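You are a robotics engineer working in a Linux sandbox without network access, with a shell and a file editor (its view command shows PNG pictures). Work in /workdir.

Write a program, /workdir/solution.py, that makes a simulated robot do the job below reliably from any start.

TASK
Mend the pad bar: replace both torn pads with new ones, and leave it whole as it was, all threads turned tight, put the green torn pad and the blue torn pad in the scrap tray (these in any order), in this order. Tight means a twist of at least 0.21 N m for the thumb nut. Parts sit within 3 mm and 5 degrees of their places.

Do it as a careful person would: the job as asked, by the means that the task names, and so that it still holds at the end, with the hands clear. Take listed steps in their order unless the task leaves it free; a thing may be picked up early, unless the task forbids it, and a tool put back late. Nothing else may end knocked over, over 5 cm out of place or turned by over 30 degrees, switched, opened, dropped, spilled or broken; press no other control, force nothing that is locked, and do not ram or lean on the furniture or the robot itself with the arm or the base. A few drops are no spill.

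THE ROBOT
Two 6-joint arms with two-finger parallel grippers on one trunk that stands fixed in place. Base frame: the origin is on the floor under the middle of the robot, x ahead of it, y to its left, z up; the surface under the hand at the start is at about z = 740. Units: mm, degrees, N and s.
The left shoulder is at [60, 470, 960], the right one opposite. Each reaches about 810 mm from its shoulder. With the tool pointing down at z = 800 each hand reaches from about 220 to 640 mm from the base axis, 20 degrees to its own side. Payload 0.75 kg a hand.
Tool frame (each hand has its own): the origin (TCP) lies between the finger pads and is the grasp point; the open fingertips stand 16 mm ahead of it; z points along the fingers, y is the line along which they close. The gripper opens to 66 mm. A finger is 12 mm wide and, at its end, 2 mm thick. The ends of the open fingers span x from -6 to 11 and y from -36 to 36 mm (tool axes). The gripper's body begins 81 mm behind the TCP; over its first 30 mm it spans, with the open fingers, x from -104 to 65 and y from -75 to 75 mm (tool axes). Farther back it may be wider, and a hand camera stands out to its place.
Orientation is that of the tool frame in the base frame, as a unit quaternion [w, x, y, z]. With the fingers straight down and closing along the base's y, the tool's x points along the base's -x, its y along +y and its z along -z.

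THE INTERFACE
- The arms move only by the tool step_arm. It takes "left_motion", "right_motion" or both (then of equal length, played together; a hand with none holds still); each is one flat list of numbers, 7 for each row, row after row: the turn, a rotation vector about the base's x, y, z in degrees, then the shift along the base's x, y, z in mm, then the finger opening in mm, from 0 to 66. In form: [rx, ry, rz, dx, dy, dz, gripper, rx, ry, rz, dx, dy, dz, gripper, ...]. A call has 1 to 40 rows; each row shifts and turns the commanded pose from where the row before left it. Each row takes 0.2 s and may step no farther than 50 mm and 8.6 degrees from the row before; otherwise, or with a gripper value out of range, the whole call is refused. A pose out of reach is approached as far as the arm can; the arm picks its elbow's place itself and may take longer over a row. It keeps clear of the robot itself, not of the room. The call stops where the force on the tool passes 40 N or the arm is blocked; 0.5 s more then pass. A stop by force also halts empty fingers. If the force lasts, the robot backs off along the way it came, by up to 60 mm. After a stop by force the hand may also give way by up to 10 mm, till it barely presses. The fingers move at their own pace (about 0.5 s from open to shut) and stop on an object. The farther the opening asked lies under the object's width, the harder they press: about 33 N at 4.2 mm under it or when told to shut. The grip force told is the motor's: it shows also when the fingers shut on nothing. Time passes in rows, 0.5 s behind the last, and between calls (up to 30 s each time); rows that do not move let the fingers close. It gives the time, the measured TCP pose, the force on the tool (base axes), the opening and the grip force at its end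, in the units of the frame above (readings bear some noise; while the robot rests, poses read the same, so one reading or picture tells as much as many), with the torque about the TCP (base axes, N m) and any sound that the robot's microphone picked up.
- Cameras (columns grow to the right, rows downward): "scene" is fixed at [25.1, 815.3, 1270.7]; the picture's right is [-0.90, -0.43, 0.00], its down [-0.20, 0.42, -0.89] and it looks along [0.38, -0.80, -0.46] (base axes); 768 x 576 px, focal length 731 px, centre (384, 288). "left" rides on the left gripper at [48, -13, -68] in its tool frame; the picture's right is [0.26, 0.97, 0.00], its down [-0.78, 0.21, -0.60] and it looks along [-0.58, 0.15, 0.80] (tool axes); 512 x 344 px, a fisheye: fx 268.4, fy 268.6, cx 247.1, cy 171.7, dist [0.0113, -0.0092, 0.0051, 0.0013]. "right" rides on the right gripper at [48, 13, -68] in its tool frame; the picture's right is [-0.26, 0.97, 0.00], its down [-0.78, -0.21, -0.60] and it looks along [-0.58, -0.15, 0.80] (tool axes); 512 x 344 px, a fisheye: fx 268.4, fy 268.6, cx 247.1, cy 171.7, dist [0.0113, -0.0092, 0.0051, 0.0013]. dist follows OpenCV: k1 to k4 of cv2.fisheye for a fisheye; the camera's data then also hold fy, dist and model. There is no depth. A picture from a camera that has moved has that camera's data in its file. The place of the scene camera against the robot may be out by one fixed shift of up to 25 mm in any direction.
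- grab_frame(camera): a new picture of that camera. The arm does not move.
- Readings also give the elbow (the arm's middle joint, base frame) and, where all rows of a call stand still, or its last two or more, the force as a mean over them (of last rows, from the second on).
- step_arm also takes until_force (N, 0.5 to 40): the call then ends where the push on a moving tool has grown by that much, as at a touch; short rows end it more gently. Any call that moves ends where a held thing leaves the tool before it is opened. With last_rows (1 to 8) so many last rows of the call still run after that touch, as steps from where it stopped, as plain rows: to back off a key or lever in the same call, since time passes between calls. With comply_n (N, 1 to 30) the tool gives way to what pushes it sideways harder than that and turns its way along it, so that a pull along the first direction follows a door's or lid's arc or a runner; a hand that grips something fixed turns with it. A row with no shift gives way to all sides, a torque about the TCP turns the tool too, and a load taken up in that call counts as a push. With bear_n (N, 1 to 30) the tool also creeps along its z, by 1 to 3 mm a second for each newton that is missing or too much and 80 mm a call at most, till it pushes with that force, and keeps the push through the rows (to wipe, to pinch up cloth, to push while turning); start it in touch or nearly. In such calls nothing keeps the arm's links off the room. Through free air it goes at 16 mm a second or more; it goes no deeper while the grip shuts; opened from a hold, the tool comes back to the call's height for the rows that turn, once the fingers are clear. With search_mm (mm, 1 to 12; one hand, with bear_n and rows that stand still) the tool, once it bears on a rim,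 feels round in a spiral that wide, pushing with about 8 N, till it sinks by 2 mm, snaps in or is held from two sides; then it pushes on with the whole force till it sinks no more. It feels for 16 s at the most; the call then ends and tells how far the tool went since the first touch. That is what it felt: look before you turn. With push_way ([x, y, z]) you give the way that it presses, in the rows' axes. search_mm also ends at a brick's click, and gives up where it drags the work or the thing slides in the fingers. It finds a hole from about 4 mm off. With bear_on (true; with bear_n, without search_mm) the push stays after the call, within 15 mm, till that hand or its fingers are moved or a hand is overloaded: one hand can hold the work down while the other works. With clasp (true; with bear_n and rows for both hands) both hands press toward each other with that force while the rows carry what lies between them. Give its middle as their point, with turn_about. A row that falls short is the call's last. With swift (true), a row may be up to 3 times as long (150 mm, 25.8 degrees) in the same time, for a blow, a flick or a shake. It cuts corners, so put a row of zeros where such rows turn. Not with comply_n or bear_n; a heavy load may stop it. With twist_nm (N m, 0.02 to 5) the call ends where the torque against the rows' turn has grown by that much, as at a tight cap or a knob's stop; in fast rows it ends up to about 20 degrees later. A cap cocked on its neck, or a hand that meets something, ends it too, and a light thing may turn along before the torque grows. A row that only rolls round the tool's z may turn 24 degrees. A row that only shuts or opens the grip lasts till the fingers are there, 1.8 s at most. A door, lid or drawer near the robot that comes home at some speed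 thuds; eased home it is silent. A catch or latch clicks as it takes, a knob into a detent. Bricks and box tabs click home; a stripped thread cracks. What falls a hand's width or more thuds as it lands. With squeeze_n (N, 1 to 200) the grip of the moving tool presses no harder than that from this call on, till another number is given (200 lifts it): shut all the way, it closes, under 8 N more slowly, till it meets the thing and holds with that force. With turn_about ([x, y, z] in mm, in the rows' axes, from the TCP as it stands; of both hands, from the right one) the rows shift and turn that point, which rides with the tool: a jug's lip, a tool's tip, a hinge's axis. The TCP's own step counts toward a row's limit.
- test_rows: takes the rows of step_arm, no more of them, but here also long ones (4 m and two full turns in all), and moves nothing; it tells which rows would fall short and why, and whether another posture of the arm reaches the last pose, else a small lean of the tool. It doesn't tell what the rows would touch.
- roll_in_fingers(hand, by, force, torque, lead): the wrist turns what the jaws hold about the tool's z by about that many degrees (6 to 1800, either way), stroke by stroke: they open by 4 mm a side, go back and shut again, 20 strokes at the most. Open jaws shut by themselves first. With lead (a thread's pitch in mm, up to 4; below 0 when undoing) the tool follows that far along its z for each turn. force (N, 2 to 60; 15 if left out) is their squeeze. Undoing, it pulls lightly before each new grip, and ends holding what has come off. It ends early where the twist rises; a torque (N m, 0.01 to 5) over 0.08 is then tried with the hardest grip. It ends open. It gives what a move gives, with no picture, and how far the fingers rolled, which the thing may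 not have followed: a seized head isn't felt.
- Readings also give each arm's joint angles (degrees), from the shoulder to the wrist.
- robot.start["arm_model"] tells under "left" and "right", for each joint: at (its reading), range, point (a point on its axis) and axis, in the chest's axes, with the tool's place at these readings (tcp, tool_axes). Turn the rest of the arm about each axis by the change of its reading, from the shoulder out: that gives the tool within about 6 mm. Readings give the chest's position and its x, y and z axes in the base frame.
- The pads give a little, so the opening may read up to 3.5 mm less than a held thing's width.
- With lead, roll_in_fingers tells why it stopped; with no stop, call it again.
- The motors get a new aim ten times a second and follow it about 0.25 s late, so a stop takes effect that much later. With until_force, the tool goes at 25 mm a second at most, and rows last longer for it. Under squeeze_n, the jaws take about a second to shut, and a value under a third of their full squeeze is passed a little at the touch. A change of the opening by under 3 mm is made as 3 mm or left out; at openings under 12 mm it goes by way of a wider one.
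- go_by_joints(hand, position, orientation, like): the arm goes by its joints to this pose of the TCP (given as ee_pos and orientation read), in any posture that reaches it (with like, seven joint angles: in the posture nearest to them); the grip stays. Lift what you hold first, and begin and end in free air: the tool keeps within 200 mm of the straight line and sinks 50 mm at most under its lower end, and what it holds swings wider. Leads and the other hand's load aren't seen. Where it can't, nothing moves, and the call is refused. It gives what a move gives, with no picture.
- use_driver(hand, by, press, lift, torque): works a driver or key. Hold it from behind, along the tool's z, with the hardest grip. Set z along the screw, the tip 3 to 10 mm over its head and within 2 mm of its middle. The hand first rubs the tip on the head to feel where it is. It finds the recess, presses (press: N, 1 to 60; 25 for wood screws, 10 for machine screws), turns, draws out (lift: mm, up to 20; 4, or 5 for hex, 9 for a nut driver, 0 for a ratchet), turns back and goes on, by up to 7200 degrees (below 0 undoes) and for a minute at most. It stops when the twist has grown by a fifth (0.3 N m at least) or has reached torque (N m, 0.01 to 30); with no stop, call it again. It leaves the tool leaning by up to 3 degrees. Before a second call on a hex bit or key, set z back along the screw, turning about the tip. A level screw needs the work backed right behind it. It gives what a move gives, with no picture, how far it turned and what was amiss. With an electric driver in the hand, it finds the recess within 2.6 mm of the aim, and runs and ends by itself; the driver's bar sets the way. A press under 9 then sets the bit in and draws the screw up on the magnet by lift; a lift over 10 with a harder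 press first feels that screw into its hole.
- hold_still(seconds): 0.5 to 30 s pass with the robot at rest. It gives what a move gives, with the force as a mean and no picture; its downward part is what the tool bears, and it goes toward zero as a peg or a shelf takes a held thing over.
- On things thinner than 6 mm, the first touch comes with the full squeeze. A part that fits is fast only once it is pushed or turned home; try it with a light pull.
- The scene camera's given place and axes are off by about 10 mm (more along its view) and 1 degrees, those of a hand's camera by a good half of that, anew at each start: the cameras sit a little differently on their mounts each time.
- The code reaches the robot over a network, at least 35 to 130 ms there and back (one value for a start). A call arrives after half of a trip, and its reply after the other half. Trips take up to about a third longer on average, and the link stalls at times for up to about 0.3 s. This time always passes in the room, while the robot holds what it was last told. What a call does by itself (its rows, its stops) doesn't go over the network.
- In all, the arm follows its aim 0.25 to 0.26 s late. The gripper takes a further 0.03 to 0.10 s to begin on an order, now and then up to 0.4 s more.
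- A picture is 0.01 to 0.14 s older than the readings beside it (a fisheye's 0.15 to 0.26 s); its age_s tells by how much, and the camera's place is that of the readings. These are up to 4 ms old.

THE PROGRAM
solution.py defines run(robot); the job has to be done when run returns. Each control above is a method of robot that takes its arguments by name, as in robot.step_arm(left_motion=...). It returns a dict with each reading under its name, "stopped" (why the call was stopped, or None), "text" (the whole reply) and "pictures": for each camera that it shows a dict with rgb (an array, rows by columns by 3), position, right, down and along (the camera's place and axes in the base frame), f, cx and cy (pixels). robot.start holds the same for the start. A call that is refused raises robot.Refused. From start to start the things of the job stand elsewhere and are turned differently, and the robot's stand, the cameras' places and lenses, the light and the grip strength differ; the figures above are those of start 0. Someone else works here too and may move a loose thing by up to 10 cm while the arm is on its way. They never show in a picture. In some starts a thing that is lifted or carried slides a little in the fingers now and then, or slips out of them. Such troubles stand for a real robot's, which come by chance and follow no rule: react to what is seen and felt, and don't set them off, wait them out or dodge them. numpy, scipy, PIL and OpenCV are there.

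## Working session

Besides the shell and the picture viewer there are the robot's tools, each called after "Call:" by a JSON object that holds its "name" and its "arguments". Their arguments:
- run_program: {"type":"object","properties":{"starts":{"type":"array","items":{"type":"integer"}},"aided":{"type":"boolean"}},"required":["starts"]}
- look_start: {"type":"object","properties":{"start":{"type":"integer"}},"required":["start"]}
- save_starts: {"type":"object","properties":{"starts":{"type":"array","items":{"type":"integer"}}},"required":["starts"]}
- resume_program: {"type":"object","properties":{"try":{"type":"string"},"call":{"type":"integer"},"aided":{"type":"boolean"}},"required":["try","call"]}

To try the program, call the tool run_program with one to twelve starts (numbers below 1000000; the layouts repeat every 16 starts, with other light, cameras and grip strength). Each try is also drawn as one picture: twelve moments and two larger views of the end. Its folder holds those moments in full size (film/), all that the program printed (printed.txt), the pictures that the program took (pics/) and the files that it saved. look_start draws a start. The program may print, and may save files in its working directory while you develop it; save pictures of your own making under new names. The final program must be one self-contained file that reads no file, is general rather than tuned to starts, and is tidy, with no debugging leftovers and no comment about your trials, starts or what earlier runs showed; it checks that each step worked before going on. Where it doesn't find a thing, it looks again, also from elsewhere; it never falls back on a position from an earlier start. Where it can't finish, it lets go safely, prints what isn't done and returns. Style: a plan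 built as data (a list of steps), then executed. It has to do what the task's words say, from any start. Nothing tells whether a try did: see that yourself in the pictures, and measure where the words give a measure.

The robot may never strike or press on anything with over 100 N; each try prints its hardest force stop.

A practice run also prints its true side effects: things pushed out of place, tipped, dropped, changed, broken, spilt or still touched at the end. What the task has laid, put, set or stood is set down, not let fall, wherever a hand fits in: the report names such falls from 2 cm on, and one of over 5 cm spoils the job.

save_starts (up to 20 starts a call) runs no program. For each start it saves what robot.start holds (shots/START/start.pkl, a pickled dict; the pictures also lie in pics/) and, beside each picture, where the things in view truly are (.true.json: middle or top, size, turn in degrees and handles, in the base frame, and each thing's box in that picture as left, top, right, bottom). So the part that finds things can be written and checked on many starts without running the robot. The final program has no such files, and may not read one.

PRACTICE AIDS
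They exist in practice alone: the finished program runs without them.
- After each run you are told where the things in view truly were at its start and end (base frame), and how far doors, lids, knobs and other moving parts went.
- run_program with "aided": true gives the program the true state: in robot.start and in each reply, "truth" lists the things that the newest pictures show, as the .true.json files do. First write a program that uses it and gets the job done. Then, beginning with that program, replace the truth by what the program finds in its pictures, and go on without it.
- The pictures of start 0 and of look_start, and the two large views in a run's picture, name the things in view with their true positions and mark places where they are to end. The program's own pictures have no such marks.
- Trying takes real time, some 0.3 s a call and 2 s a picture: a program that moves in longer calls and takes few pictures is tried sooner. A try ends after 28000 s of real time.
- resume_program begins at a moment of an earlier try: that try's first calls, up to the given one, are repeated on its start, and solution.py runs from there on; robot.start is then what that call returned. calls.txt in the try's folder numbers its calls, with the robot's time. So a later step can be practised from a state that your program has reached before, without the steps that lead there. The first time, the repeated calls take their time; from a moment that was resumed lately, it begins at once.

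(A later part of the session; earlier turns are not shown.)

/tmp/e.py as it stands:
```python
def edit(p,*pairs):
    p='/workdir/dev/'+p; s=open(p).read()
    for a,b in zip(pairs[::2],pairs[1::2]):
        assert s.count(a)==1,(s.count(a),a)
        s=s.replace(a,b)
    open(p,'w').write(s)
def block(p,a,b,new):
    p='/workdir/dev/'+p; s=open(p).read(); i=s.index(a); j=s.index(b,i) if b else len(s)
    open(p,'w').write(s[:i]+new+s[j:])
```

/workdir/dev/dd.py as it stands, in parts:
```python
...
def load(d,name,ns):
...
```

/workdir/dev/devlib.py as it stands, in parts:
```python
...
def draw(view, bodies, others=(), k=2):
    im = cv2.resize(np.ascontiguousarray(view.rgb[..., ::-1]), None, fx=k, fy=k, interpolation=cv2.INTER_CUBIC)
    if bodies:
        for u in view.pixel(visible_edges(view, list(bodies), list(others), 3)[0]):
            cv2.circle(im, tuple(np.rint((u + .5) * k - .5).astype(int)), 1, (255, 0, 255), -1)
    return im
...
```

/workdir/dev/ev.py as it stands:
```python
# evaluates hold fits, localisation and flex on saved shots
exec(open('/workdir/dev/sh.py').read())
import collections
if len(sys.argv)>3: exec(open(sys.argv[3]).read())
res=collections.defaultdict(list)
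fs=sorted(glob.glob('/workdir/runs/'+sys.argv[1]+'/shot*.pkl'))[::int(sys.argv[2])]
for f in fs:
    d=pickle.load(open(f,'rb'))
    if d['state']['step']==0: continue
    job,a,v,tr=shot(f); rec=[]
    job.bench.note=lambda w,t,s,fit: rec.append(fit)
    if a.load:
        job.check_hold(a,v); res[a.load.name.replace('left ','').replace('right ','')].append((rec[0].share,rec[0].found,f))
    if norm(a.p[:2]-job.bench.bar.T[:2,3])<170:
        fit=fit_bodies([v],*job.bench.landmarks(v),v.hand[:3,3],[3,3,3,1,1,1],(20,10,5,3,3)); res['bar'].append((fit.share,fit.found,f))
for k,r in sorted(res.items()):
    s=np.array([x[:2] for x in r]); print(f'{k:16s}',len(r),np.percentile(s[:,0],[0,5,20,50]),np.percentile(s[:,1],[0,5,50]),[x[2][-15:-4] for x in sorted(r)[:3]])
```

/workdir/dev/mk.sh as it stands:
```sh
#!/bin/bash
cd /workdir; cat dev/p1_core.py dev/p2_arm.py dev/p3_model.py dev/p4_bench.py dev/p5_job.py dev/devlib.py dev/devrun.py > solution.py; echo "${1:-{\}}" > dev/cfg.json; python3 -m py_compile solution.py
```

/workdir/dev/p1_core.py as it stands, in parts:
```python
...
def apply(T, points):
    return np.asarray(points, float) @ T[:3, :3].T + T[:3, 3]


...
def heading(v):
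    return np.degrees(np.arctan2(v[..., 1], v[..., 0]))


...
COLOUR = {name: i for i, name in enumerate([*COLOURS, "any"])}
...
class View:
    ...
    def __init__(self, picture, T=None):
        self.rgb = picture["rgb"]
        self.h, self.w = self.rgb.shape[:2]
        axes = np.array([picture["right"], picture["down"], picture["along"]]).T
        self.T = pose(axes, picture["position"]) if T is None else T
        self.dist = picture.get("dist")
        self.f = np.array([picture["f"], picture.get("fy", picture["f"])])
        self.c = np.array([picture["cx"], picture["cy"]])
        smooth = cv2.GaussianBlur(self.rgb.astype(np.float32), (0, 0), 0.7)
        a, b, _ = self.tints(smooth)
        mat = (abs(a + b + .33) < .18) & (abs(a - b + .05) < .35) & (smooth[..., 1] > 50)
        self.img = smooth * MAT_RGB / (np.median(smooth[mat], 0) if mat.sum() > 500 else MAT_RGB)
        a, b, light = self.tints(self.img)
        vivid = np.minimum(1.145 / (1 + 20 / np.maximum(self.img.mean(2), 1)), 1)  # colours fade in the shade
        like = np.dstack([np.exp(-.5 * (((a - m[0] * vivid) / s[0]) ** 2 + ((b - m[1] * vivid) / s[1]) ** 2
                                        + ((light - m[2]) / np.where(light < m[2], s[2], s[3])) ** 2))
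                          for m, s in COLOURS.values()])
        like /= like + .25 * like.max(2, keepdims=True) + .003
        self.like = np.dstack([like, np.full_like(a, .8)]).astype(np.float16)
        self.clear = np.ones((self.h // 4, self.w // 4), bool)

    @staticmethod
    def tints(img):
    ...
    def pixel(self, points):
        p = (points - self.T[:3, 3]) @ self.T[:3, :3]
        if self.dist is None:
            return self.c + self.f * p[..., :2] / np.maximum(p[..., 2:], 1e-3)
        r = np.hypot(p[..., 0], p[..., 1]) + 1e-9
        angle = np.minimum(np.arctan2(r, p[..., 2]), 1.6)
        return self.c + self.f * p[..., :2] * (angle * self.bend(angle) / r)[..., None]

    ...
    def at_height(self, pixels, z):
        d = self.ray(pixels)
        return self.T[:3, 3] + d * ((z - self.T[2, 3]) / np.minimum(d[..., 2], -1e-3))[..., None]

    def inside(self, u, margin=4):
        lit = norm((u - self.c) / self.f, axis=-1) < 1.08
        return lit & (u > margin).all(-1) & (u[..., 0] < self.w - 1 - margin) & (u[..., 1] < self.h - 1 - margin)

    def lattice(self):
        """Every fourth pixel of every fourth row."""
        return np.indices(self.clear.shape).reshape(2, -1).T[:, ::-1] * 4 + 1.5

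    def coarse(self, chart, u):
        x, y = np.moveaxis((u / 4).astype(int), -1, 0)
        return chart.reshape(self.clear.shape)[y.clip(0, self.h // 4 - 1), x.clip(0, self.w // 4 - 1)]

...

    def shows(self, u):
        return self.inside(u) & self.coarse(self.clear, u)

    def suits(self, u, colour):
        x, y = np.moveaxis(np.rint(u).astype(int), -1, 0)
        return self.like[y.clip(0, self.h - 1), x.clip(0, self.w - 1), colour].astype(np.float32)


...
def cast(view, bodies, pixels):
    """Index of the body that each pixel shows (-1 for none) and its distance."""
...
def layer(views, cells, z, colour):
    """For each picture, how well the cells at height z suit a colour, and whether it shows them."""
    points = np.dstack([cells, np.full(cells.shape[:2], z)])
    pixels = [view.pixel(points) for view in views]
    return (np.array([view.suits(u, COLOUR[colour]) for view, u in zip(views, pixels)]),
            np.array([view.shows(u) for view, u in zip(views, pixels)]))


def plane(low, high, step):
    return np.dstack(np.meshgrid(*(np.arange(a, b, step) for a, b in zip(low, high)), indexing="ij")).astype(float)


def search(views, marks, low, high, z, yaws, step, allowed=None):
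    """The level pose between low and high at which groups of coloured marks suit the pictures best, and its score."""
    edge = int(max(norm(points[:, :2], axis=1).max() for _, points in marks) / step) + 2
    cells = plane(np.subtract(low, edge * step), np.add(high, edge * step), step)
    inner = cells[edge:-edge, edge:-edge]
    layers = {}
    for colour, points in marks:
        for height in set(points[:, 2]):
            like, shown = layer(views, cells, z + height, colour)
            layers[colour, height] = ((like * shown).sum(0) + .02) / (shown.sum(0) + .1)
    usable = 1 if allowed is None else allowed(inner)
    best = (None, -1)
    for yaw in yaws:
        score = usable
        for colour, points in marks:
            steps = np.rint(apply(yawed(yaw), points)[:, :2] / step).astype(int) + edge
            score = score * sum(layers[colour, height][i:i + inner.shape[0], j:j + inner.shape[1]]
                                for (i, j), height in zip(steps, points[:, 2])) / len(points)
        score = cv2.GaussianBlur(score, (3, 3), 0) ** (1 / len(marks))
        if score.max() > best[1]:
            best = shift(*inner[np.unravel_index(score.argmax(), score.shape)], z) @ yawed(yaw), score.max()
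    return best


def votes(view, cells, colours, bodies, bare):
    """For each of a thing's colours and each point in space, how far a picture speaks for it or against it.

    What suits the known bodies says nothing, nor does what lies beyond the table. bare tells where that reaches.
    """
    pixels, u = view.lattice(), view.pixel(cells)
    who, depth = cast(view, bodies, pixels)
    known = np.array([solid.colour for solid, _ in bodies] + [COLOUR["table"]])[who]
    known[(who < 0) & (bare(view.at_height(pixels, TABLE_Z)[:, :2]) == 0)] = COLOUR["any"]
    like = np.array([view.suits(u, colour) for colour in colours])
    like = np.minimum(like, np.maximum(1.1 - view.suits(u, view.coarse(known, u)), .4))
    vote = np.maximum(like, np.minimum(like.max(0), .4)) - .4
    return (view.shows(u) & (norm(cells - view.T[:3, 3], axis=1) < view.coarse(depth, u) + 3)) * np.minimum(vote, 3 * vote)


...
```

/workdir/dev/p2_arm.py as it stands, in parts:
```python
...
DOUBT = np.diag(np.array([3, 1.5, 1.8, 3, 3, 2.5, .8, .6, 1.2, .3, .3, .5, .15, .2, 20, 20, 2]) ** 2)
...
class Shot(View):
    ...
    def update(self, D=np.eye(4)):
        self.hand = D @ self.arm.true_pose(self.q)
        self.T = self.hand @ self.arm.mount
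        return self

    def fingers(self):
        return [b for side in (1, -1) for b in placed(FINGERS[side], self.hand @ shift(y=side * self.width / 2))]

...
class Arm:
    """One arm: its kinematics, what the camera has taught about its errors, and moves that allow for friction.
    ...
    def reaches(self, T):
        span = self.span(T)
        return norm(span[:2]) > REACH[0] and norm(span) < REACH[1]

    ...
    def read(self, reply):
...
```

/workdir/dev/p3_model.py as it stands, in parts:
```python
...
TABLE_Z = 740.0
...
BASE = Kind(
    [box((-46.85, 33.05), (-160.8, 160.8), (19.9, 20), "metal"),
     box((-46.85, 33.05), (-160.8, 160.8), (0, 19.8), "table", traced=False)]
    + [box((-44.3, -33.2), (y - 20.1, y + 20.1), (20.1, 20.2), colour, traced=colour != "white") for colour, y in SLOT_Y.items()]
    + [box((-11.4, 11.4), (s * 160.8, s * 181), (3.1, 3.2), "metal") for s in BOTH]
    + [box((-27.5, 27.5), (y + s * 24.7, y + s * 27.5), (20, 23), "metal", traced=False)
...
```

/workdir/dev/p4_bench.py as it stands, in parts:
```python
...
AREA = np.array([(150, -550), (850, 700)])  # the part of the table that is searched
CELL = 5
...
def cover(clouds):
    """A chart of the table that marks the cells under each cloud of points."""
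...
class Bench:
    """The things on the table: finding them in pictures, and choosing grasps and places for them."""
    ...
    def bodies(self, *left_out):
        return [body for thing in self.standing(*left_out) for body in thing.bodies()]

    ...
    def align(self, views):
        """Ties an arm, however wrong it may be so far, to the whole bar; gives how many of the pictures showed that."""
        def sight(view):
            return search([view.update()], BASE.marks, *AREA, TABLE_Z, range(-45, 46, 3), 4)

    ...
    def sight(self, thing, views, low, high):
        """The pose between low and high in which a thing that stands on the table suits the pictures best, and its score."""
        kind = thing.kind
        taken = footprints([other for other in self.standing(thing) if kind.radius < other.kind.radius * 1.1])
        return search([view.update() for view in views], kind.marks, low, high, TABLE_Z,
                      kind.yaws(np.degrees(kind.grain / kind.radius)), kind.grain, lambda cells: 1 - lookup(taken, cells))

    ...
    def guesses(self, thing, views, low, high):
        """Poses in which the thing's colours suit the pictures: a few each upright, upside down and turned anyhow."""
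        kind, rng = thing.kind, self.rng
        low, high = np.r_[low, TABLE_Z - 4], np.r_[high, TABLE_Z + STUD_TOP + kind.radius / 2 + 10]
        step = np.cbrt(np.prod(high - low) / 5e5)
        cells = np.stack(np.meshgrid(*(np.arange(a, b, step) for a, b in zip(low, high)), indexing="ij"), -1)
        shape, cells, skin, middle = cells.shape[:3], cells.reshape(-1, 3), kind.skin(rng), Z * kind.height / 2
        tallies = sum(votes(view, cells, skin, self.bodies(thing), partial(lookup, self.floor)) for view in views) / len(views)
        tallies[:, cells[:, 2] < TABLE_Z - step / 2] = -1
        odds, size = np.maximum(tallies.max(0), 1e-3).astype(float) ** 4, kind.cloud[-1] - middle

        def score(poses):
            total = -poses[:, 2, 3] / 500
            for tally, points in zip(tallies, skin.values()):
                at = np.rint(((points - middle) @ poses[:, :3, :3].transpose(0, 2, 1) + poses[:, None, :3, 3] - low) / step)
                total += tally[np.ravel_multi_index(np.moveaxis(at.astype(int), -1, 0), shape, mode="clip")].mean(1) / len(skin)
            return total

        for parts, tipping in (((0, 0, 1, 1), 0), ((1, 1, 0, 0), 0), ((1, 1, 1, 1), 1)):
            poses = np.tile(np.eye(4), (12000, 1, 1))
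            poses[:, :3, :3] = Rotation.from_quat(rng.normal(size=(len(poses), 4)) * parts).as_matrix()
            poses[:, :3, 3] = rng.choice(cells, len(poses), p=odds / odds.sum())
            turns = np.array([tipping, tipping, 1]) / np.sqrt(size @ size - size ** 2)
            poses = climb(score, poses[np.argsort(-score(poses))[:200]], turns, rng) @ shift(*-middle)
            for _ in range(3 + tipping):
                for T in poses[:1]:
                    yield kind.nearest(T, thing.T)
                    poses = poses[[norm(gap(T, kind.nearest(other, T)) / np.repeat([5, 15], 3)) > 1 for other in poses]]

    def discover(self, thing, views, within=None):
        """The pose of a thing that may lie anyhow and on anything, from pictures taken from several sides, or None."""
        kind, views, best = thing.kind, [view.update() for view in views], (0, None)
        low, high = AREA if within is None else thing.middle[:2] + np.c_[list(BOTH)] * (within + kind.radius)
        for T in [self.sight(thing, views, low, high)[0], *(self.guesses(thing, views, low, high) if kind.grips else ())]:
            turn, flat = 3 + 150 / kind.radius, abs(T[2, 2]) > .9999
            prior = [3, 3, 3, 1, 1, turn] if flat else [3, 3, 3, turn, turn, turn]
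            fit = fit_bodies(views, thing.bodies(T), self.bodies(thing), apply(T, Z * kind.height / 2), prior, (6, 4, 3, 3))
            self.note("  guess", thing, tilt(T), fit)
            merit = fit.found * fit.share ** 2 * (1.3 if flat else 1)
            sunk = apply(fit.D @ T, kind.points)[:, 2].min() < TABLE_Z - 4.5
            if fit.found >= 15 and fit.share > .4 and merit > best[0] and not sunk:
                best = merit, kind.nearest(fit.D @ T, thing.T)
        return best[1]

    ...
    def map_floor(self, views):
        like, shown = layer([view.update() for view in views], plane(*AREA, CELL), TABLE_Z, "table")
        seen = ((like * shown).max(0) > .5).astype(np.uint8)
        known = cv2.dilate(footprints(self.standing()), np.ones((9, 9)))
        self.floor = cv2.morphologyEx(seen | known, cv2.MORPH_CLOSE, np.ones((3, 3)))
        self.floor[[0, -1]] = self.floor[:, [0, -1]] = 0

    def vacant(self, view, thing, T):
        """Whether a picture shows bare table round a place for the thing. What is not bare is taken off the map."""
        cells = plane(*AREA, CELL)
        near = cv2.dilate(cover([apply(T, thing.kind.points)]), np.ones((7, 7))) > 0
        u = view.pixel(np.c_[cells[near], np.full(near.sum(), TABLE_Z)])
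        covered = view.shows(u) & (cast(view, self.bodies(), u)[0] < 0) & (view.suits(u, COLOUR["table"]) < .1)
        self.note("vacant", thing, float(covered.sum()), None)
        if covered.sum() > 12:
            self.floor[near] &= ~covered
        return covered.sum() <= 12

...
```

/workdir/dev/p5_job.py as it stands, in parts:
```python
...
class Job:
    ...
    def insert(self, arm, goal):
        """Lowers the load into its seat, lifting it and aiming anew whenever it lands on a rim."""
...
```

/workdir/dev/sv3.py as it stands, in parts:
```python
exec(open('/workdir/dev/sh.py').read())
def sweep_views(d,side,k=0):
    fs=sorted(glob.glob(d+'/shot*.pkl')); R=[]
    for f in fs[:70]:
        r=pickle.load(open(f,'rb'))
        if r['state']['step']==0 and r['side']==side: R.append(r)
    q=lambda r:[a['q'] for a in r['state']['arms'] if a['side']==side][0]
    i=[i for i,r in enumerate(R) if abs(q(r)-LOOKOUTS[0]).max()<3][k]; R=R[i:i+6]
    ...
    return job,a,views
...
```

```bash
cd /workdir; cat dev/ev2.py dev/sv6.py dev/sv4.py dev/d2.py dev/sh.py dev/pl1.py dev/e.py dev/rep.py; ls runs | tail -30; df -h /workdir | tail -1
```

```text
exec(open('/workdir/dev/sv3.py').read().split("if __name__")[0])
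import collections
Arm.note=lambda *a:None
if sys.argv[1]=='old':
    exec(open('/workdir/dev/bak/p1_old.py').read().split('# Middle and spread')[1].split('\n',1)[1].split('class View')[0])
else:
    K=float(sys.argv[1]); COLOURS={k:(m,(s[0]*K,s[1]*K,s[2],s[3])) for k,(m,s) in COLOURS.items()}
res=collections.defaultdict(list)
for d in sorted(glob.glob('/workdir/runs/048*')):
  if '104' in d or '98' in d: continue
  W=None
  for f in sorted(glob.glob(d+'/shot*.pkl'))[26::7]:
    job,a,v,tr=shot(f); rec=[]; b=job.bench
    if b.floor is None: continue
    W=world(job,d) if W is None else W
    b.note=lambda w,t,s,fit: rec.append((s,fit))
    if a.load:
        job.check_hold(a,v); res['hold '+a.load.name.split()[-1]].append((rec[0][1].share,rec[0][1].found,0,0))
    if norm(a.p[:2]-b.bar.T[:2,3])<170:
        fit=fit_bodies([v],*b.landmarks(v),v.hand[:3,3],[3,3,3,1,1,1],(20,10,5,3,3)); res['bar'].append((fit.share,fit.found,0,0))
    for t in b.standing():
        if t.place==ON_TABLE and t.kind is not LEAFLET and norm(t.T[:2,3]-a.p[:2])<60 and v.shows(v.pixel(t.middle)):
            ok=b.find(t,[v],25); e=true_of(t,W@t.T,tr) if t.kind is not TRAY else None
            res['find '+t.name.split()[-1]].append((rec[-1][1].share,rec[-1][1].found,rec[-1][0],norm(e[0][:2]) if e else 0))
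for k,r in sorted(res.items()):
    s=np.array(r); print(f'{k:12s}',len(r),np.percentile(s[:,0],[0,10,50]),np.percentile(s[:,1],[0,10,50]),*([np.percentile(s[:,2],[0,10,50]),np.percentile(s[:,3],[50,90])] if 'find' in k else []))
exec(open('/workdir/dev/sv3.py').read().split("if __name__")[0])
Arm.note=lambda *a:None
job,a,views=sweep_views('/workdir/runs/'+sys.argv[1],'left'); a.errors,a.doubt=np.zeros(17),DOUBT
ims=[]
for v in views:
    T,s=search([v.update()],BASE.marks,*AREA,TABLE_Z,range(-45,46,3),4); print(T[:2,3],heading(T[:3,0]),'%.2f'%s, v.T[:3,3])
    ims.append(draw(v,[b for t in all_things().values() if t.seat is not None and 'new' not in t.name for b in t.bodies(T@t.seat)],v.fingers(),1))
cv2.imwrite('/tmp/g.png',np.vstack([np.hstack(ims[:3]),np.hstack(ims[3:])]))
exec(open('/workdir/dev/sv3.py').read().split("if __name__")[0])
for d in sorted(sum((glob.glob('/workdir/runs/'+r) for r in sys.argv[1].split()),[])):
    out=[]; b=None
    for side in ('left','right'):
        job,a,views=sweep_views(d,side); a.errors,a.doubt=np.zeros(17),DOUBT; rec=[]
        a.note=lambda w,s,n,sh,x: rec.append('%d/%.2f'%(n,sh))
        if b is None: b=Bench(job.arms); allv=[]
        b.arms=job.arms; n=b.align(views); allv+=views; fr=[]; b.note=lambda w,t,s,fit: fr.append('%.2f %.2f'%(s,fit.share))
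        ok=b.find(b.things['leaflet'],allv); job.bench=b; W=world(job,d); e=''
        tl=[t for f in sorted(glob.glob(d+'/shot*.pkl'))[:25] for t in pickle.load(open(f,'rb'))['truth'] if 'leaflet' in t['name']]
        if ok and tl: L=W@b.things['leaflet'].T; e='%.0f,%.0f,%.0f'%(*(L[:2,3]-tl[0]['centre'][:2]),heading(L[:3,0])-tl[0]['yaw']-90)
        out.append(f"{side[0]}{n} {' '.join(rec)} L {fr[0]} {e}")
    print(d[-2:],' || '.join(out),flush=True)
exec(open('/workdir/dev/dd.py').read().split("if __name__")[0])
rows=[]
for d,name,ns in drops():
    if sys.argv[1] in name and len(ns)==6:
        job,t,views,tr=load(d,name,ns); b=job.bench; rec=[]; b.note=lambda w,t,s,f: rec.append('%.0f:%d/%.2f'%(s,f.found,f.share)); t0=time.time()
        T0=t.T; t.T=shift(40,-40)@t.T; T1=b.discover(t,views[:3],150); rec.clear()
        e=lambda T:'None' if T is None else '%s tilt %.0f'%(np.round(apply(T,Z*t.kind.height/2)-tr['c'],1),tilt(T))
        t.T=T0 if T1 is None else T1; T=b.discover(t,views,20)
        print(d[-2:],name,'true tilt',tr['tilt'],'z %.0f'%tr['c'][2],'|',e(T1),'|',e(T),' '.join(rec),'%.1fs'%(time.time()-t0),flush=True)
        ims=[]; n=400 if name=='plate' else 130 if 'pad' in name else 80
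        for v in views[3:]:
            im=draw(v,t.bodies(T) if T is not None else [],b.bodies(t)+v.fingers(),2); ims.append(cv2.resize(cv2.getRectSubPix(im,(2*n,2*n),tuple(2*float(x) for x in v.pixel(tr['c']))),(260,260) if n>300 else (160,160),interpolation=cv2.INTER_AREA))
        r=np.hstack(ims); cv2.putText(r,f"{d[-2:]} {tr['tilt']} z{tr['c'][2]:.0f}",(2,12),0,.45,(0,255,255),1); rows.append(r)
k=2 if name=='plate' and sys.argv[1]=='plate' else 3
rows+=[rows[0]*0]*(-len(rows)%k); cv2.imwrite(f'/tmp/g_{sys.argv[1]}.png',np.vstack([np.hstack(rows[i:i+k]) for i in range(0,len(rows),k)]))
exec(open('/workdir/dev/off.py').read()); exec(open('/workdir/dev/devrun.py').read())
import glob
class Fake:
    def grab_frame(s,camera): return {'pictures':{camera:s.pic}}
def shot(path):
    d=pickle.load(open(path,'rb')); r=Fake(); r.pic=d['pic']; job=restore(r,d['state'])
    a=[a for a in job.arms if a.side==d['side']][0]; a.rested=True
    return job,a,a.look(),d['truth']
def world(job,run):
    for f in sorted(glob.glob(run+'/shot*.pkl')):
        for t in pickle.load(open(f,'rb'))['truth'] or []:
            if t['name']=='clamp plate': return shift(*t['centre'][:2],740)@inv(job.bench.bar.T)
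TN={"plate":"clamp plate","spacer":"steel spacer","nut":"thumb nut"}
def true_of(thing,T,truth):
    name=TN.get(thing.name.split()[-1],'torn pad' if 'torn' in thing.name else 'silicone pad')
    c=apply(T,Z*thing.kind.height/2); ts=[t for t in truth if t['name']==name and 'centre' in t]
    if not ts: return None
    t=min(ts,key=lambda t:norm(t['centre']-c)); return c-t['centre'],t
exec(open('/workdir/dev/top.py').read().split("if __name__")[0])
info=[]
def follow(a,path,**k):
    a.q=path[-1]; zs=[a.true_pose(q)[2,3] for q in path]
    if a.load: info.append((len(path),max(zs)-740))
Arm.follow=follow; Arm.settle=lambda a:None
def describe(arm,G,T0,T1):
    h=T0@G; return '%s%+d s%d>%d'%(arm.side[0],np.degrees(np.arctan2(-G[2,0],-G[2,2])),norm(arm.span(h)),norm(arm.span(T1@G)))
ims=[]
for d in sorted(sum((glob.glob('/workdir/runs/'+r) for r in sys.argv[1].split()),[])):
    if not os.path.exists(d+'/step1.pkl'): continue
    job=restore(None,pickle.load(open(d+'/step1.pkl','rb'))); b=job.bench; th=b.things; t0=time.time(); out=[]; b.keep_place(th['plate'])
    def carry(t,arm,G,T):
        arm.width=66; job.hover(arm,t.T@G,50); arm.q=arm.solve(arm.within_reach(shift(z=b.rise(t,t.T)+15)@t.T@G),arm.q); arm.load=t; arm.hold=inv(G); arm.width=t.kind.width[1]-3
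        job.hover(arm,T@G,max(t.kind.entry+15,40) if T[2,3]>750 else 45); arm.load=None; s=describe(arm,G,t.T,T)+' %d/%d'%info[-1]; t.T=T; t.seated=False; return s
    def bring(name,goals):
        t=th[name]; o=[]
        for k in range(4):
            g=goals(t); arm,G,T=b.route(t,g); o.append(carry(t,arm,G,T))
            if not g or any(T is x for x in g): break
        out.append(name+': '+' + '.join(o))
    try:
        for s in STUD_Y:
            t=th[s+' nut']; arm,lean,low,arc=b.sweep(t); G=NUT.grasp(30,lean); t.T=b.seat(t)@yawed(low+arc-30); T=b.spot(arm,t,G)[1]; out.append(f'{s} nut arc{arc} '+carry(t,arm,G,T)); bring(s+' spacer',lambda t:[])
        for name in ('plate','torn green pad','torn blue pad'): bring(name,lambda t:[])
        ims.append(topview(job,k=.36))
        for name in ('new blue pad','new green pad','plate','left spacer','right spacer','right nut','left nut'): bring(name,b.seats); th[name].seated=True
        for name in ('torn green pad','torn blue pad'): bring(name,b.tray_places)
    except Trouble as e: out.append('FAIL '+str(e))
    print(d[-7:],'%.0fs'%(time.time()-t0),'maxz',int(max(z for n,z in info)),' | '.join(o for o in out if len(sys.argv)>2 or 'FAIL' in o or 'plate' in o)); info.clear()
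while len(ims)%4: ims.append(ims[0]*0)
cv2.imwrite('/tmp/g.png',np.vstack([np.hstack(ims[i:i+4]) for i in range(0,len(ims),4)]))
def edit(p,*pairs):
    p='/workdir/dev/'+p; s=open(p).read()
    for a,b in zip(pairs[::2],pairs[1::2]):
        assert s.count(a)==1,(s.count(a),a)
        s=s.replace(a,b)
    open(p,'w').write(s)
def block(p,a,b,new):
    p='/workdir/dev/'+p; s=open(p).read(); i=s.index(a); j=s.index(b,i) if b else len(s)
    open(p,'w').write(s[:i]+new+s[j:])
import sys,glob,re
for d in sorted(glob.glob('/workdir/runs/'+sys.argv[1]+'*')):
    L=open(d+'/log.txt').read().split('\n'); step=''; out=[]; ins=0
    for l in L:
        if '=====' in l: step=l.split('=====')[1].strip()
        if ' insert ' in l: ins+=1
        if 'TROUBLE' in l or 'Error' in l: out.append(f"  [{l.split()[0]}] {step}: {l.split('TROUBLE')[-1].strip()[:90]}")
    print(d.split('/')[-1],'last:',step,'calls',[l for l in L if l[:5].strip().isdigit()][-1].split()[:2],'inserts',ins); 
    if out: print('\n'.join(out[:int(sys.argv[2]) if len(sys.argv)>2 else 6]))
044_start69
044_start70
044_start71
044_start72
044_start73
044_start75
044_start76
044_start79
045_start72
046_start72
047_start80
047_start87
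047_start88
047_start90
047_start91
047_start93
047_start94
047_start95
048_start101
048_start102
048_start104
048_start106
048_start107
048_start108
048_start109
048_start111
048_start96
048_start97
048_start98
048_start99
/dev/vda        252G  6.4G   75G   8% /
```

```bash
cd /workdir; cat dev/off.py dev/top.py; (python3 dev/ev2.py 1.4 > /tmp/e14.txt &) ; python3 dev/ev2.py 1.8 > /tmp/e18.txt; sleep 5; cat /tmp/e14.txt /tmp/e18.txt
```

```text
import os,sys
for f in ("p1_core","p2_arm","p3_model","p4_bench","p5_job","devlib"): exec(open(f'/workdir/dev/{f}.py').read())
def ortho(view,F,xs,ys,z,k=8,grid=5):
    x=np.arange(xs[1],xs[0],-1/k); y=np.arange(ys[1],ys[0],-1/k)
    P=np.dstack([*np.meshgrid(x,y,indexing='ij'),np.full((len(x),len(y)),z)])
    u=view.pixel(apply(F,P)).astype(np.float32)
    im=cv2.remap(np.ascontiguousarray(view.rgb[...,::-1]),u,None,cv2.INTER_CUBIC)
    im=(255*(im/255.)**.6).astype(np.uint8)
    for gx in range(int(np.ceil(xs[0]/grid))*grid,int(xs[1])+1,grid):
        for gy in range(int(np.ceil(ys[0]/grid))*grid,int(ys[1])+1,grid):
            cv2.circle(im,(int((ys[1]-gy)*k),int((xs[1]-gx)*k)),2 if gx==0 or gy==0 else 1,(0,0,255),-1)
    return im
def fingers(T,w): return [b for s in (1,-1) for b in placed(FINGERS[s],T@shift(y=s*w/2))]
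exec(open('/workdir/dev/sh.py').read())
def topview(job,extra=(),k=.55):
    im=np.full((int(760*k),int(1300*k),3),255,np.uint8); px=lambda p:np.rint(np.c_[(720-p[:,1])*k,(860-p[:,0])*k]).astype(np.int32)
    if job.bench.floor is not None:
        for c in plane(*AREA,CELL)[job.bench.floor==0]: cv2.circle(im,tuple(px(c[None])[0]),1,(220,220,220),-1)
    for t in job.bench.standing(): cv2.polylines(im,[cv2.convexHull(px(apply(t.T,t.kind.points)))],True,(0,0,0),1)
    for a in job.arms:
        cv2.circle(im,tuple(px(a.p[None])[0]),4,(255,0,0),-1)
        if a.load: cv2.polylines(im,[cv2.convexHull(px(apply(a.T@a.hold,a.load.kind.points)))],True,(0,0,255),1)
    for pts in extra: cv2.polylines(im,[cv2.convexHull(px(pts))],True,(0,160,0),1)
    return im
if __name__=='__main__' and len(sys.argv)>2:
    ims=[]
    for arg in sys.argv[2:]:
        run,n=arg.split(':'); fs=sorted(glob.glob(f'/workdir/runs/{run}/shot*.pkl')); f=max((f for f in fs if int(f[-8:-4])<=int(n)))
        job,a,v,tr=shot(f); ims.append(topview(job)); print(f,a.q,a.p,180-tilt(a.T))
    ims+=[ims[0]*0]*(len(ims)%2); cv2.imwrite(sys.argv[1],np.vstack([np.hstack(ims[i:i+2]) for i in range(0,len(ims),2)]))
bar          100 [0.   0.69 0.84] [  0.   63.  162.5]
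find nut     7 [0.   0.03 0.62] [ 0.   2.4 45. ] [0.27 0.29 0.74] [  1.26 122.51]
find pad     11 [0.89 0.91 0.97] [ 95. 107. 118.] [0.63 0.65 0.66] [0.82 2.28]
find plate   8 [0.9  0.94 0.98] [303.  312.1 343.5] [0.53 0.53 0.53] [1.   1.49]
find spacer  3 [0.85 0.86 0.88] [38.  38.6 41. ] [0.69 0.7  0.72] [1.02 1.16]
find tray    2 [0.91 0.92 0.93] [ 88.   90.8 102. ] [0.42 0.43 0.44] [0. 0.]
hold nut     16 [0.49 0.62 0.67] [41.  46.5 52. ]
hold pad     30 [0.71 0.88 0.94] [ 90.  102.7 134.5]
hold plate   16 [0.73 0.76 0.84] [222. 246. 334.]
hold spacer  19 [0.54 0.57 0.72] [22.  30.8 36. ]
bar          100 [0.   0.76 0.87] [  0.  73. 174.]
find nut     7 [0.   0.09 0.58] [ 0.  6. 42.] [0.47 0.48 0.74] [  1.21 122.51]
find pad     11 [0.9  0.91 0.98] [ 96. 106. 120.] [0.64 0.65 0.68] [0.82 2.28]
find plate   8 [0.9  0.94 0.98] [303.  312.1 344. ] [0.53 0.53 0.53] [1.   1.48]
find spacer  3 [0.83 0.84 0.88] [38.  38.4 40. ] [0.7  0.7  0.72] [1.2  1.27]
find tray    2 [0.06 0.15 0.51] [ 7.  18.6 65. ] [0.44 0.44 0.45] [0. 0.]
hold nut     16 [0.47 0.61 0.67] [39.  49.  53.5]
hold pad     30 [0.79 0.91 0.96] [ 89.  111.6 135.5]
hold plate   16 [0.75 0.79 0.88] [227. 255. 343.]
hold spacer  19 [0.5  0.59 0.73] [20.  30.4 37. ]
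```

```bash
cd /workdir; cat > /tmp/ed.py <<'EOF'
import sys; sys.path.insert(0,'/workdir/dev')
from e import *
block('p1_core.py','COLOURS = {','COLOUR = {','''COLOURS = {
    "table": ((-.17, -.13, 0.0), (.063, .056, .4, .3)),
    "green": ((-.37, -1.05, -.25), (.15, .45, .8, .6)),
    "red": ((.65, -.11, -.25), (.3, .13, .8, .6)),
    "blue": ((-.25, .40, -.25), (.14, .2, .8, .6)),
    "white": ((.025, -.07, .25), (.07, .07, .45, .4)),
    "wood": ((.17, -.32, -.15), (.095, .14, .8, .55)),
    "yellow": ((.16, -1.0, .05), (.12, .5, .7, .45)),
    "black": ((.01, .01, -1.05), (.12, .12, .7, .45)),
    "metal": ((.02, -.04, .1), (.08, .08, .6, .6)),
    "chrome": ((.01, -.05, -.4), (.085, .085, 1.1, 1.1)),
}
''')
EOF
python3 /tmp/ed.py; (python3 dev/ev2.py 1 > /tmp/e1.txt &); python3 dev/sv4.py '048*'; cat /tmp/e1.txt
```

```text
01 l6 360/0.82 245/0.84 150/0.52 72/0.18 241/0.83 29/0.14 118/0.83 47/0.80 L 0.66 0.79 1,-2,-0 || r4 234/0.86 195/0.84 216/0.82 10/0.07 87/0.81 16/1.00 0/0.00 L 0.65 0.80 -1,-0,-0
02 l5 365/0.82 306/0.83 213/0.90 25/0.15 0/0.00 117/0.79 166/0.87 L 0.69 0.81 1,-1,-1 || r4 271/0.85 105/0.81 116/0.81 0/0.00 51/0.88 6/1.00 L 0.71 0.76 -1,-0,-0Traceback (most recent call last):
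  File "/workdir/dev/sv4.py", line 5, in <module>
    job,a,views=sweep_views(d,side); a.errors,a.doubt=np.zeros(17),DOUBT; rec=[]
                ~~~~~~~~~~~^^^^^^^^
  File "<string>", line 8, in sweep_views
IndexError: list index out of range
```

```bash
cd /workdir; cat dev/sv3.py; python3 dev/sv6.py 048_start104; cat /tmp/e1.txt; python3 dev/sv4.py '048_start10[6-9] 048_start9*'
```

```text
exec(open('/workdir/dev/sh.py').read())
def sweep_views(d,side,k=0):
    fs=sorted(glob.glob(d+'/shot*.pkl')); R=[]
    for f in fs[:70]:
        r=pickle.load(open(f,'rb'))
        if r['state']['step']==0 and r['side']==side: R.append(r)
    q=lambda r:[a['q'] for a in r['state']['arms'] if a['side']==side][0]
    i=[i for i,r in enumerate(R) if abs(q(r)-LOOKOUTS[0]).max()<3][k]; R=R[i:i+6]
    fake=Fake(); job=restore(fake,R[-1]['state']); a=[a for a in job.arms if a.side==side][0]; views=[]
    for r in R: fake.pic=r['pic']; a.q=q(r); a.rested=True; views.append(a.look())
    return job,a,views
if __name__=='__main__' and len(sys.argv)>1 and sys.argv[1]=='show':
    job,a,views=sweep_views('/workdir/runs/'+sys.argv[2],sys.argv[3]); b=job.bench
    for v in views: T,s=search([v],BASE.marks,*AREA,TABLE_Z,range(-45,46,3),4); print(T[:2,3],heading(T[:3,0]),s)
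    print(b.align(views),a.errors)
    ims=[draw(v.update(),b.landmarks(v)[0],v.fingers(),1) for v in views]; cv2.imwrite('/tmp/g.png',np.vstack([np.hstack(ims[:3]),np.hstack(ims[3:])]))
[510. 210.] -9.0 0.58 [ 319.76  433.63 1052.89]
[282. 422.] -6.000000000000001 0.53 [ 281.55  396.2  1076.97]
[534. 186.] -9.0 0.60 [ 328.95  297.02 1055.25]
[550. 158.] -6.000000000000001 0.60 [ 211.17  266.95 1075.73]
[562. 170.] -6.000000000000001 0.53 [ 191.98   99.75 1080.47]
[562. 186.] -6.000000000000001 0.69 [ 314.33  129.53 1061.02]
06 l6 351/0.90 177/0.84 229/0.86 249/0.84 77/0.14 121/0.86 148/0.87 L 0.72 0.86 4,-5,-1 || r3 245/0.84 144/0.80 110/0.19 0/0.00 36/0.21 99/0.80 0/0.00 23/0.92 L 0.72 0.85 -3,-0,1
07 l4 297/0.82 303/0.84 338/0.81 30/0.16 37/0.97 77/0.17 315/0.80 12/0.05 6/1.00 L 0.64 0.06  || r4 203/0.69 156/0.78 15/0.88 155/0.73 0/0.00 100/0.79 L 0.64 0.76 -1,1,0
08 l5 347/0.88 210/0.73 253/0.89 23/1.00 141/0.78 63/0.80 L 0.71 0.88 2,2,-0 || r3 241/0.90 119/0.85 0/0.00 71/0.89 25/0.86 0/0.00 L 0.72 0.82 2,2,-0
09 l5 372/0.83 243/0.85 222/0.82 30/0.86 70/0.67 157/0.76 L 0.72 0.57 1,1,-1 || r3 176/0.81 236/0.90 155/0.76 0/0.00 7/0.58 23/0.14 23/0.88 L 0.72 0.74 -0,1,0
96 l6 226/0.84 335/0.85 385/0.88 180/0.83 106/0.73 158/0.84 L 0.70 0.93 0,1,-1 || r3 213/0.81 122/0.85 115/0.89 19/0.86 0/0.00 0/0.00 L 0.71 0.69 1,1,-1
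97 l6 333/0.81 228/0.85 327/0.83 236/0.82 217/0.82 105/0.84 L 0.71 0.89 -2,-1,0 || r3 188/0.81 189/0.84 129/0.70 0/0.00 0/0.00 12/1.00 L 0.73 0.83 -1,-1,1
98 l6 392/0.83 256/0.81 153/0.85 166/0.80 50/0.81 101/0.80 L 0.66 0.79 -0,1,0 || r3 302/0.84 187/0.79 53/0.19 149/0.79 0/0.00 32/0.94 38/0.75 L 0.66 0.80 -1,0,0
99 l6 342/0.87 330/0.80 250/0.85 192/0.81 186/0.81 184/0.81 L 0.70 0.89 0,-0,-1 || r3 208/0.83 198/0.88 138/0.74 0/0.00 0/0.00 0/0.00 L 0.71 0.79 -0,0,-1
```

```bash
cd /workdir; cat /tmp/e1.txt; grep -n "leaflet" runs/048_start107/log.txt | head; cat > dev/sv7.py <<'EOF'
exec(open('/workdir/dev/sv3.py').read().split("if __name__")[0])
Arm.note=lambda *a:None
d='/workdir/runs/'+sys.argv[1]
job,a,views=sweep_views(d,'left'); a.errors,a.doubt=np.zeros(17),DOUBT
b=Bench(job.arms); print(b.align(views)); t=b.things['leaflet']
T,s=b.sight(t,views,*AREA); print(T[:2,3],heading(T[:3,0]),s)
print([t for f in sorted(glob.glob(d+'/shot*.pkl'))[:25] for t in pickle.load(open(f,'rb'))['truth'] if 'leaflet' in t['name']][0])
ims=[draw(v.update(),t.bodies(T),v.fingers(),1) for v in views]
cv2.imwrite('/tmp/g.png',np.vstack([np.hstack(ims[:3]),np.hstack(ims[3:])]))
EOF
python3 dev/sv7.py 048_start107
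```

```text
bar          100 [0.   0.69 0.84] [  0.   62.8 169. ]
find nut     7 [0.   0.06 0.64] [ 0.   4.2 47. ] [0.26 0.27 0.74] [  1.18 122.51]
find pad     11 [0.91 0.91 0.97] [ 99. 107. 118.] [0.62 0.64 0.66] [0.82 2.28]
find plate   8 [0.89 0.94 0.98] [302.  311.8 344. ] [0.53 0.53 0.53] [1.   1.48]
find spacer  3 [0.83 0.84 0.88] [38.  38.4 40. ] [0.68 0.69 0.72] [1.13 1.18]
find tray    2 [0.91 0.92 0.93] [ 88.   90.8 102. ] [0.42 0.43 0.44] [0. 0.]
hold nut     16 [0.48 0.62 0.67] [40. 49. 53.]
hold pad     30 [0.71 0.88 0.95] [ 82.  103.6 135.5]
hold plate   16 [0.74 0.77 0.87] [228.  252.5 340. ]
hold spacer  19 [0.54 0.59 0.71] [21.  30.4 36. ]
10:  33    41     find leaflet 0.62 482 0.82 [-8.8   3.97  5.99 -0.14 -0.29 -0.32]
21:  73    95     find leaflet 0.61 931 0.81 [-2.33  3.7   5.43  0.26 -0.21 -1.75]
4
[474. 242.] -39.578190194811974 0.6405897703849582
{'name': 'pad bar leaflet', 'centre': [541.0, 173.0, 873.0], 'size': [420.0, 193.0, 265.0], 'yaw': -90.0, 'tilt': 0, 'foot_top_z': [740.0, 1005.0]}
```

View /tmp/g.png

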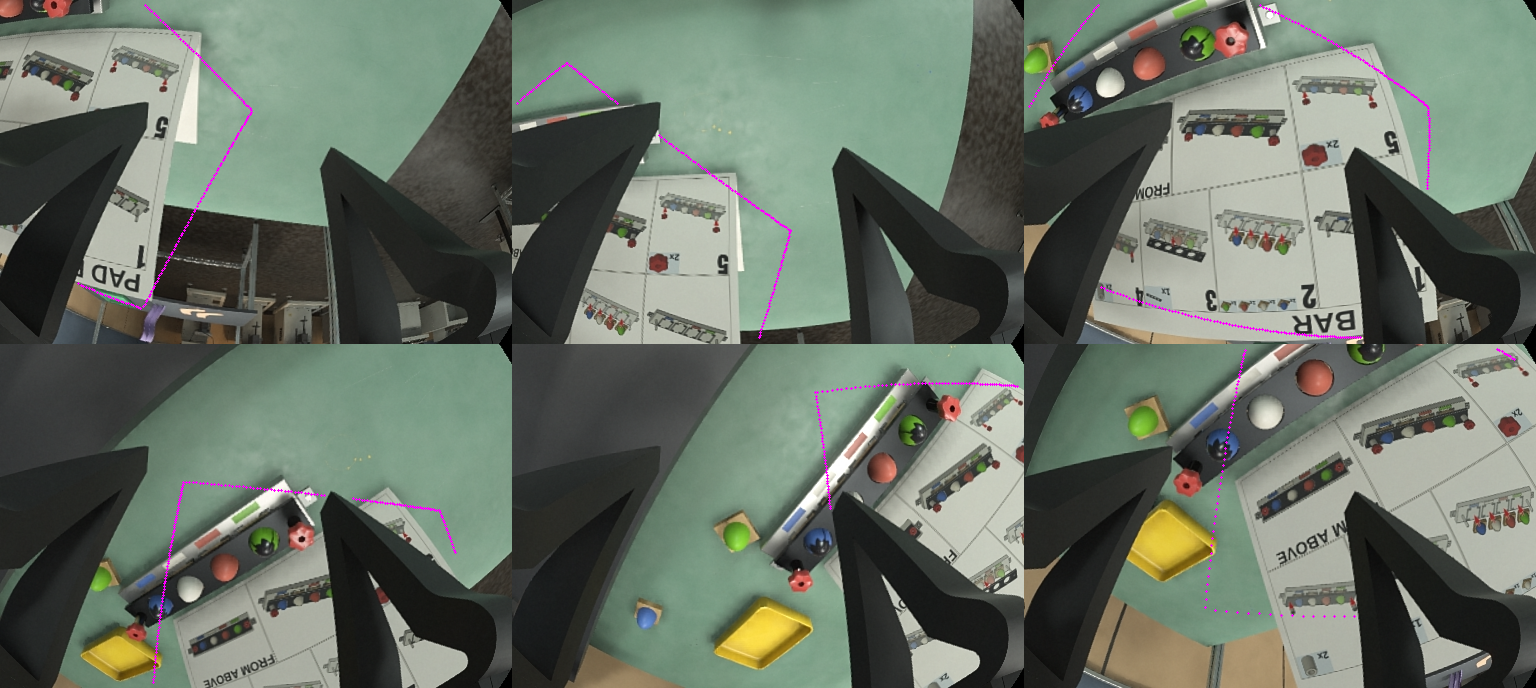

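```bash
cd /workdir; cp dev/p[1-5]*.py dev/bak/; cat > /tmp/ed.py <<'EOF'
import sys; sys.path.insert(0,'/workdir/dev')
from e import *
edit('p1_core.py',
'''        self.clear = np.ones((self.h // 4, self.w // 4), bool)
''','''        self.clear = np.ones((self.h // 4, self.w // 4), bool)
        self.known = self.depth = None
''',
'''    def shows(self, u):
        return self.inside(u) & self.coarse(self.clear, u)
''','''    def expect(self, bodies):
        """Works out which colour is to be expected where, and how far off, if only these bodies stand on the table."""
        who, self.depth = cast(self, bodies, self.lattice())
        self.known = np.array([solid.colour for solid, _ in bodies] + [COLOUR["table"]])[who]
        return self

    def shows(self, points):
        """The points' pixels, and whether neither the hand nor what is expected hides them."""
        u = self.pixel(points)
        near = norm(points - self.T[:3, 3], axis=-1) < self.coarse(self.depth, u) + 3
        return u, self.inside(u) & self.coarse(self.clear, u) & near
''',
'''    """For each picture, how well the cells at height z suit a colour, and whether it shows them."""
    points = np.dstack([cells, np.full(cells.shape[:2], z)])
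    pixels = [view.pixel(points) for view in views]
    return (np.array([view.suits(u, COLOUR[colour]) for view, u in zip(views, pixels)]),
            np.array([view.shows(u) for view, u in zip(views, pixels)]))
''','''    """For each picture, how well the cells at height z suit a colour, and whether it shows them.

    The table's colour stands for whatever is expected behind the cells.
    """
    points = np.concatenate([cells, np.full_like(cells[..., :1], z)], -1)
    pixels, shown = zip(*(view.shows(points) for view in views))
    like = [view.suits(u, view.coarse(view.known, u) if colour == "table" else COLOUR[colour])
            for view, u in zip(views, pixels)]
    return np.array(like), np.array(shown)
''',
'''((like * shown).sum(0) + .02) / (shown.sum(0) + .1)''','''((like * shown).sum(0) + (.05 if colour == "table" else .02)) / (shown.sum(0) + .1)''',
'''def votes(view, cells, colours, bodies, bare):''','''def votes(view, cells, colours, bare):''',
'''    What suits the known bodies says nothing, nor does what lies beyond the table. bare tells where that reaches.
    """
    pixels, u = view.lattice(), view.pixel(cells)
    who, depth = cast(view, bodies, pixels)
    known = np.array([solid.colour for solid, _ in bodies] + [COLOUR["table"]])[who]
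    known[(who < 0) & (bare(view.at_height(pixels, TABLE_Z)[:, :2]) == 0)] = COLOUR["any"]
''','''    What is to be expected says nothing, nor does what lies beyond the table. bare tells where that reaches.
    """
    u, shown = view.shows(cells)
    beyond = np.isinf(view.depth) & (bare(view.at_height(view.lattice(), TABLE_Z)[:, :2]) == 0)
    known = np.where(beyond, COLOUR["any"], view.known)
''',
'''    return (view.shows(u) & (norm(cells - view.T[:3, 3], axis=1) < view.coarse(depth, u) + 3)) * np.minimum(vote, 3 * vote)''',
'''    return shown * np.minimum(vote, 3 * vote)''')
edit('p4_bench.py',
'search([view.update()], BASE.marks','search([view.update().expect([])], BASE.marks',
'''        return search([view.update() for view in views], kind.marks, low, high, TABLE_Z,''',
'''        return search([view.update().expect(self.bodies(thing)) for view in views], kind.marks, low, high, TABLE_Z,''',
'''votes(view, cells, skin, self.bodies(thing), partial(lookup, self.floor)) for view in views)''',
'''votes(view, cells, skin, partial(lookup, self.floor)) for view in views)''',
'''        kind, views, best = thing.kind, [view.update() for view in views], (0, None)''',
'''        kind, views, best = thing.kind, [view.update().expect(self.bodies(thing)) for view in views], (0, None)''',
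'layer([view.update() for view in views], plane','layer([view.update().expect([]) for view in views], plane',
'''        cells = plane(*AREA, CELL)
        near = cv2.dilate(cover([apply(T, thing.kind.points)]), np.ones((7, 7))) > 0
        u = view.pixel(np.c_[cells[near], np.full(near.sum(), TABLE_Z)])
        covered = view.shows(u) & (cast(view, self.bodies(), u)[0] < 0) & (view.suits(u, COLOUR["table"]) < .1)
''','''        near = cv2.dilate(cover([apply(T, thing.kind.points)]), np.ones((7, 7))) > 0
        u, shown = view.expect([]).shows(np.c_[plane(*AREA, CELL)[near], np.full(near.sum(), TABLE_Z)])
        covered = shown & (cast(view, self.bodies(), u)[0] < 0) & (view.suits(u, COLOUR["table"]) < .1)
''')
EOF
python3 /tmp/ed.py; grep -n "shows(" dev/*.py | grep -v "^dev/p[1-5]"; sed -i 's/v.shows(v.pixel(t.middle))/v.expect([]).shows(t.middle)[1]/' dev/ev2.py dev/ev.py; sed -i 's/search(\[v.update()\]/search([v.update().expect([])]/' dev/sv6.py;  (python3 dev/ev2.py 1 > /tmp/e1.txt &); python3 dev/sv4.py '048_start10[6-9] 048_start111 044_start7[0159] 047_start87'; cat /tmp/e1.txt
```

```text
dev/cov.py:16:        cnt+=v.shows(v.pixel(P))&(norm(P-v.T[:3,3],axis=2)<520)
dev/cs.py:15:            col=np.where(v.shows(px),col,-1).reshape(v.clear.shape); raw=v.rgb[1::4,1::4][:col.shape[0],:col.shape[1]].astype(float)
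dev/ev2.py:22:        if t.place==ON_TABLE and t.kind is not LEAFLET and norm(t.T[:2,3]-a.p[:2])<60 and v.shows(v.pixel(t.middle)):
70 l5 329/0.90 303/0.84 241/0.94 33/0.24 0/0.00 42/0.20 119/0.78 76/0.35 168/0.82 L 0.71 0.77 2,-2,-0 || r4 277/0.90 73/0.71 77/0.23 112/0.84 0/0.00 44/0.94 0/0.00 L 0.71 0.73 -0,-0,-0
71 l6 286/0.77 360/0.88 305/0.86 283/0.78 26/0.12 44/0.92 58/0.73 L 0.70 0.93 -1,1,0 || r4 244/0.84 112/0.77 42/0.11 122/0.87 67/0.80 0/0.00 0/0.00 L 0.71 0.86 -1,1,0
75 l4 316/0.86 344/0.88 375/0.87 19/0.10 31/0.86 342/0.80 22/0.73 L 0.69 0.81 -2,1,0 || r4 254/0.82 145/0.83 20/0.12 119/0.88 0/0.00 165/0.83 0/0.00 L 0.70 0.66 -1,0,0
79 l4 319/0.88 304/0.85 324/0.85 318/0.83 24/0.12 37/0.97 0/0.00 L 0.70 0.83 -1,0,-0 || r4 273/0.85 183/0.92 163/0.87 71/0.30 192/0.84 0/0.00 31/0.82 L 0.71 0.81 -1,-1,0
87 l5 308/0.89 354/0.88 294/0.81 282/0.80 25/0.12 33/0.97 57/0.78 L 0.70 0.95 -0,0,0 || r4 209/0.84 130/0.90 127/0.82 40/0.10 140/0.86 0/0.00 0/0.00 L 0.71 0.82 -0,0,0
06 l6 351/0.90 177/0.84 244/0.86 230/0.87 76/0.14 123/0.86 149/0.87 L 0.72 0.86 4,-5,-1 || r3 245/0.84 144/0.80 110/0.19 0/0.00 36/0.21 99/0.80 0/0.00 23/0.92 L 0.73 0.86 -3,-0,1
07 l4 297/0.82 301/0.84 334/0.80 28/0.15 37/0.97 71/0.16 316/0.80 34/0.21 7/0.88 L 0.68 0.80 -1,1,0 || r4 199/0.68 160/0.81 38/0.20 99/0.80 45/0.15 150/0.71 12/0.71 0/0.00 L 0.71 0.77 -1,1,0
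08 l5 347/0.88 215/0.73 254/0.90 10/0.06 25/1.00 62/0.78 138/0.75 L 0.72 0.87 2,1,-0 || r3 241/0.90 119/0.85 5/0.07 26/0.90 0/0.00 71/0.89 0/0.00 L 0.73 0.81 2,2,-0
09 l5 372/0.83 243/0.85 30/0.10 23/0.66 85/0.79 64/0.18 220/0.83 157/0.77 L 0.72 0.55 1,2,-1 || r3 240/0.89 177/0.83 126/0.64 0/0.00 10/0.71 23/0.14 23/0.88 L 0.72 0.64 -1,1,1
11 l5 300/0.87 309/0.86 309/0.80 313/0.82 24/0.13 44/0.86 17/1.00 L 0.69 0.83 -0,-0,-0 || r4 180/0.84 250/0.84 142/0.84 172/0.79 0/0.00 0/0.00 L 0.71 0.80 -1,-1,0
bar          100 [0.   0.69 0.84] [  0.   62.8 169. ]
find nut     7 [0.   0.06 0.64] [ 0.   4.2 47. ] [0.27 0.27 0.75] [  1.18 122.51]
find pad     11 [0.91 0.91 0.97] [ 99. 107. 118.] [0.63 0.65 0.68] [0.82 2.28]
find plate   8 [0.89 0.94 0.98] [302.  311.8 344. ] [0.6  0.61 0.61] [1.   1.48]
find spacer  3 [0.83 0.84 0.88] [38.  38.4 40. ] [0.7  0.7  0.73] [1.13 1.18]
find tray    2 [0.9  0.91 0.91] [ 85.   88.1 100.5] [0.49 0.5  0.51] [0. 0.]
hold nut     16 [0.48 0.62 0.67] [40. 49. 53.]
hold pad     30 [0.71 0.88 0.95] [ 82.  103.6 135.5]
hold plate   16 [0.74 0.77 0.87] [228.  252.5 340. ]
hold spacer  19 [0.54 0.59 0.71] [21.  30.4 36. ]
```

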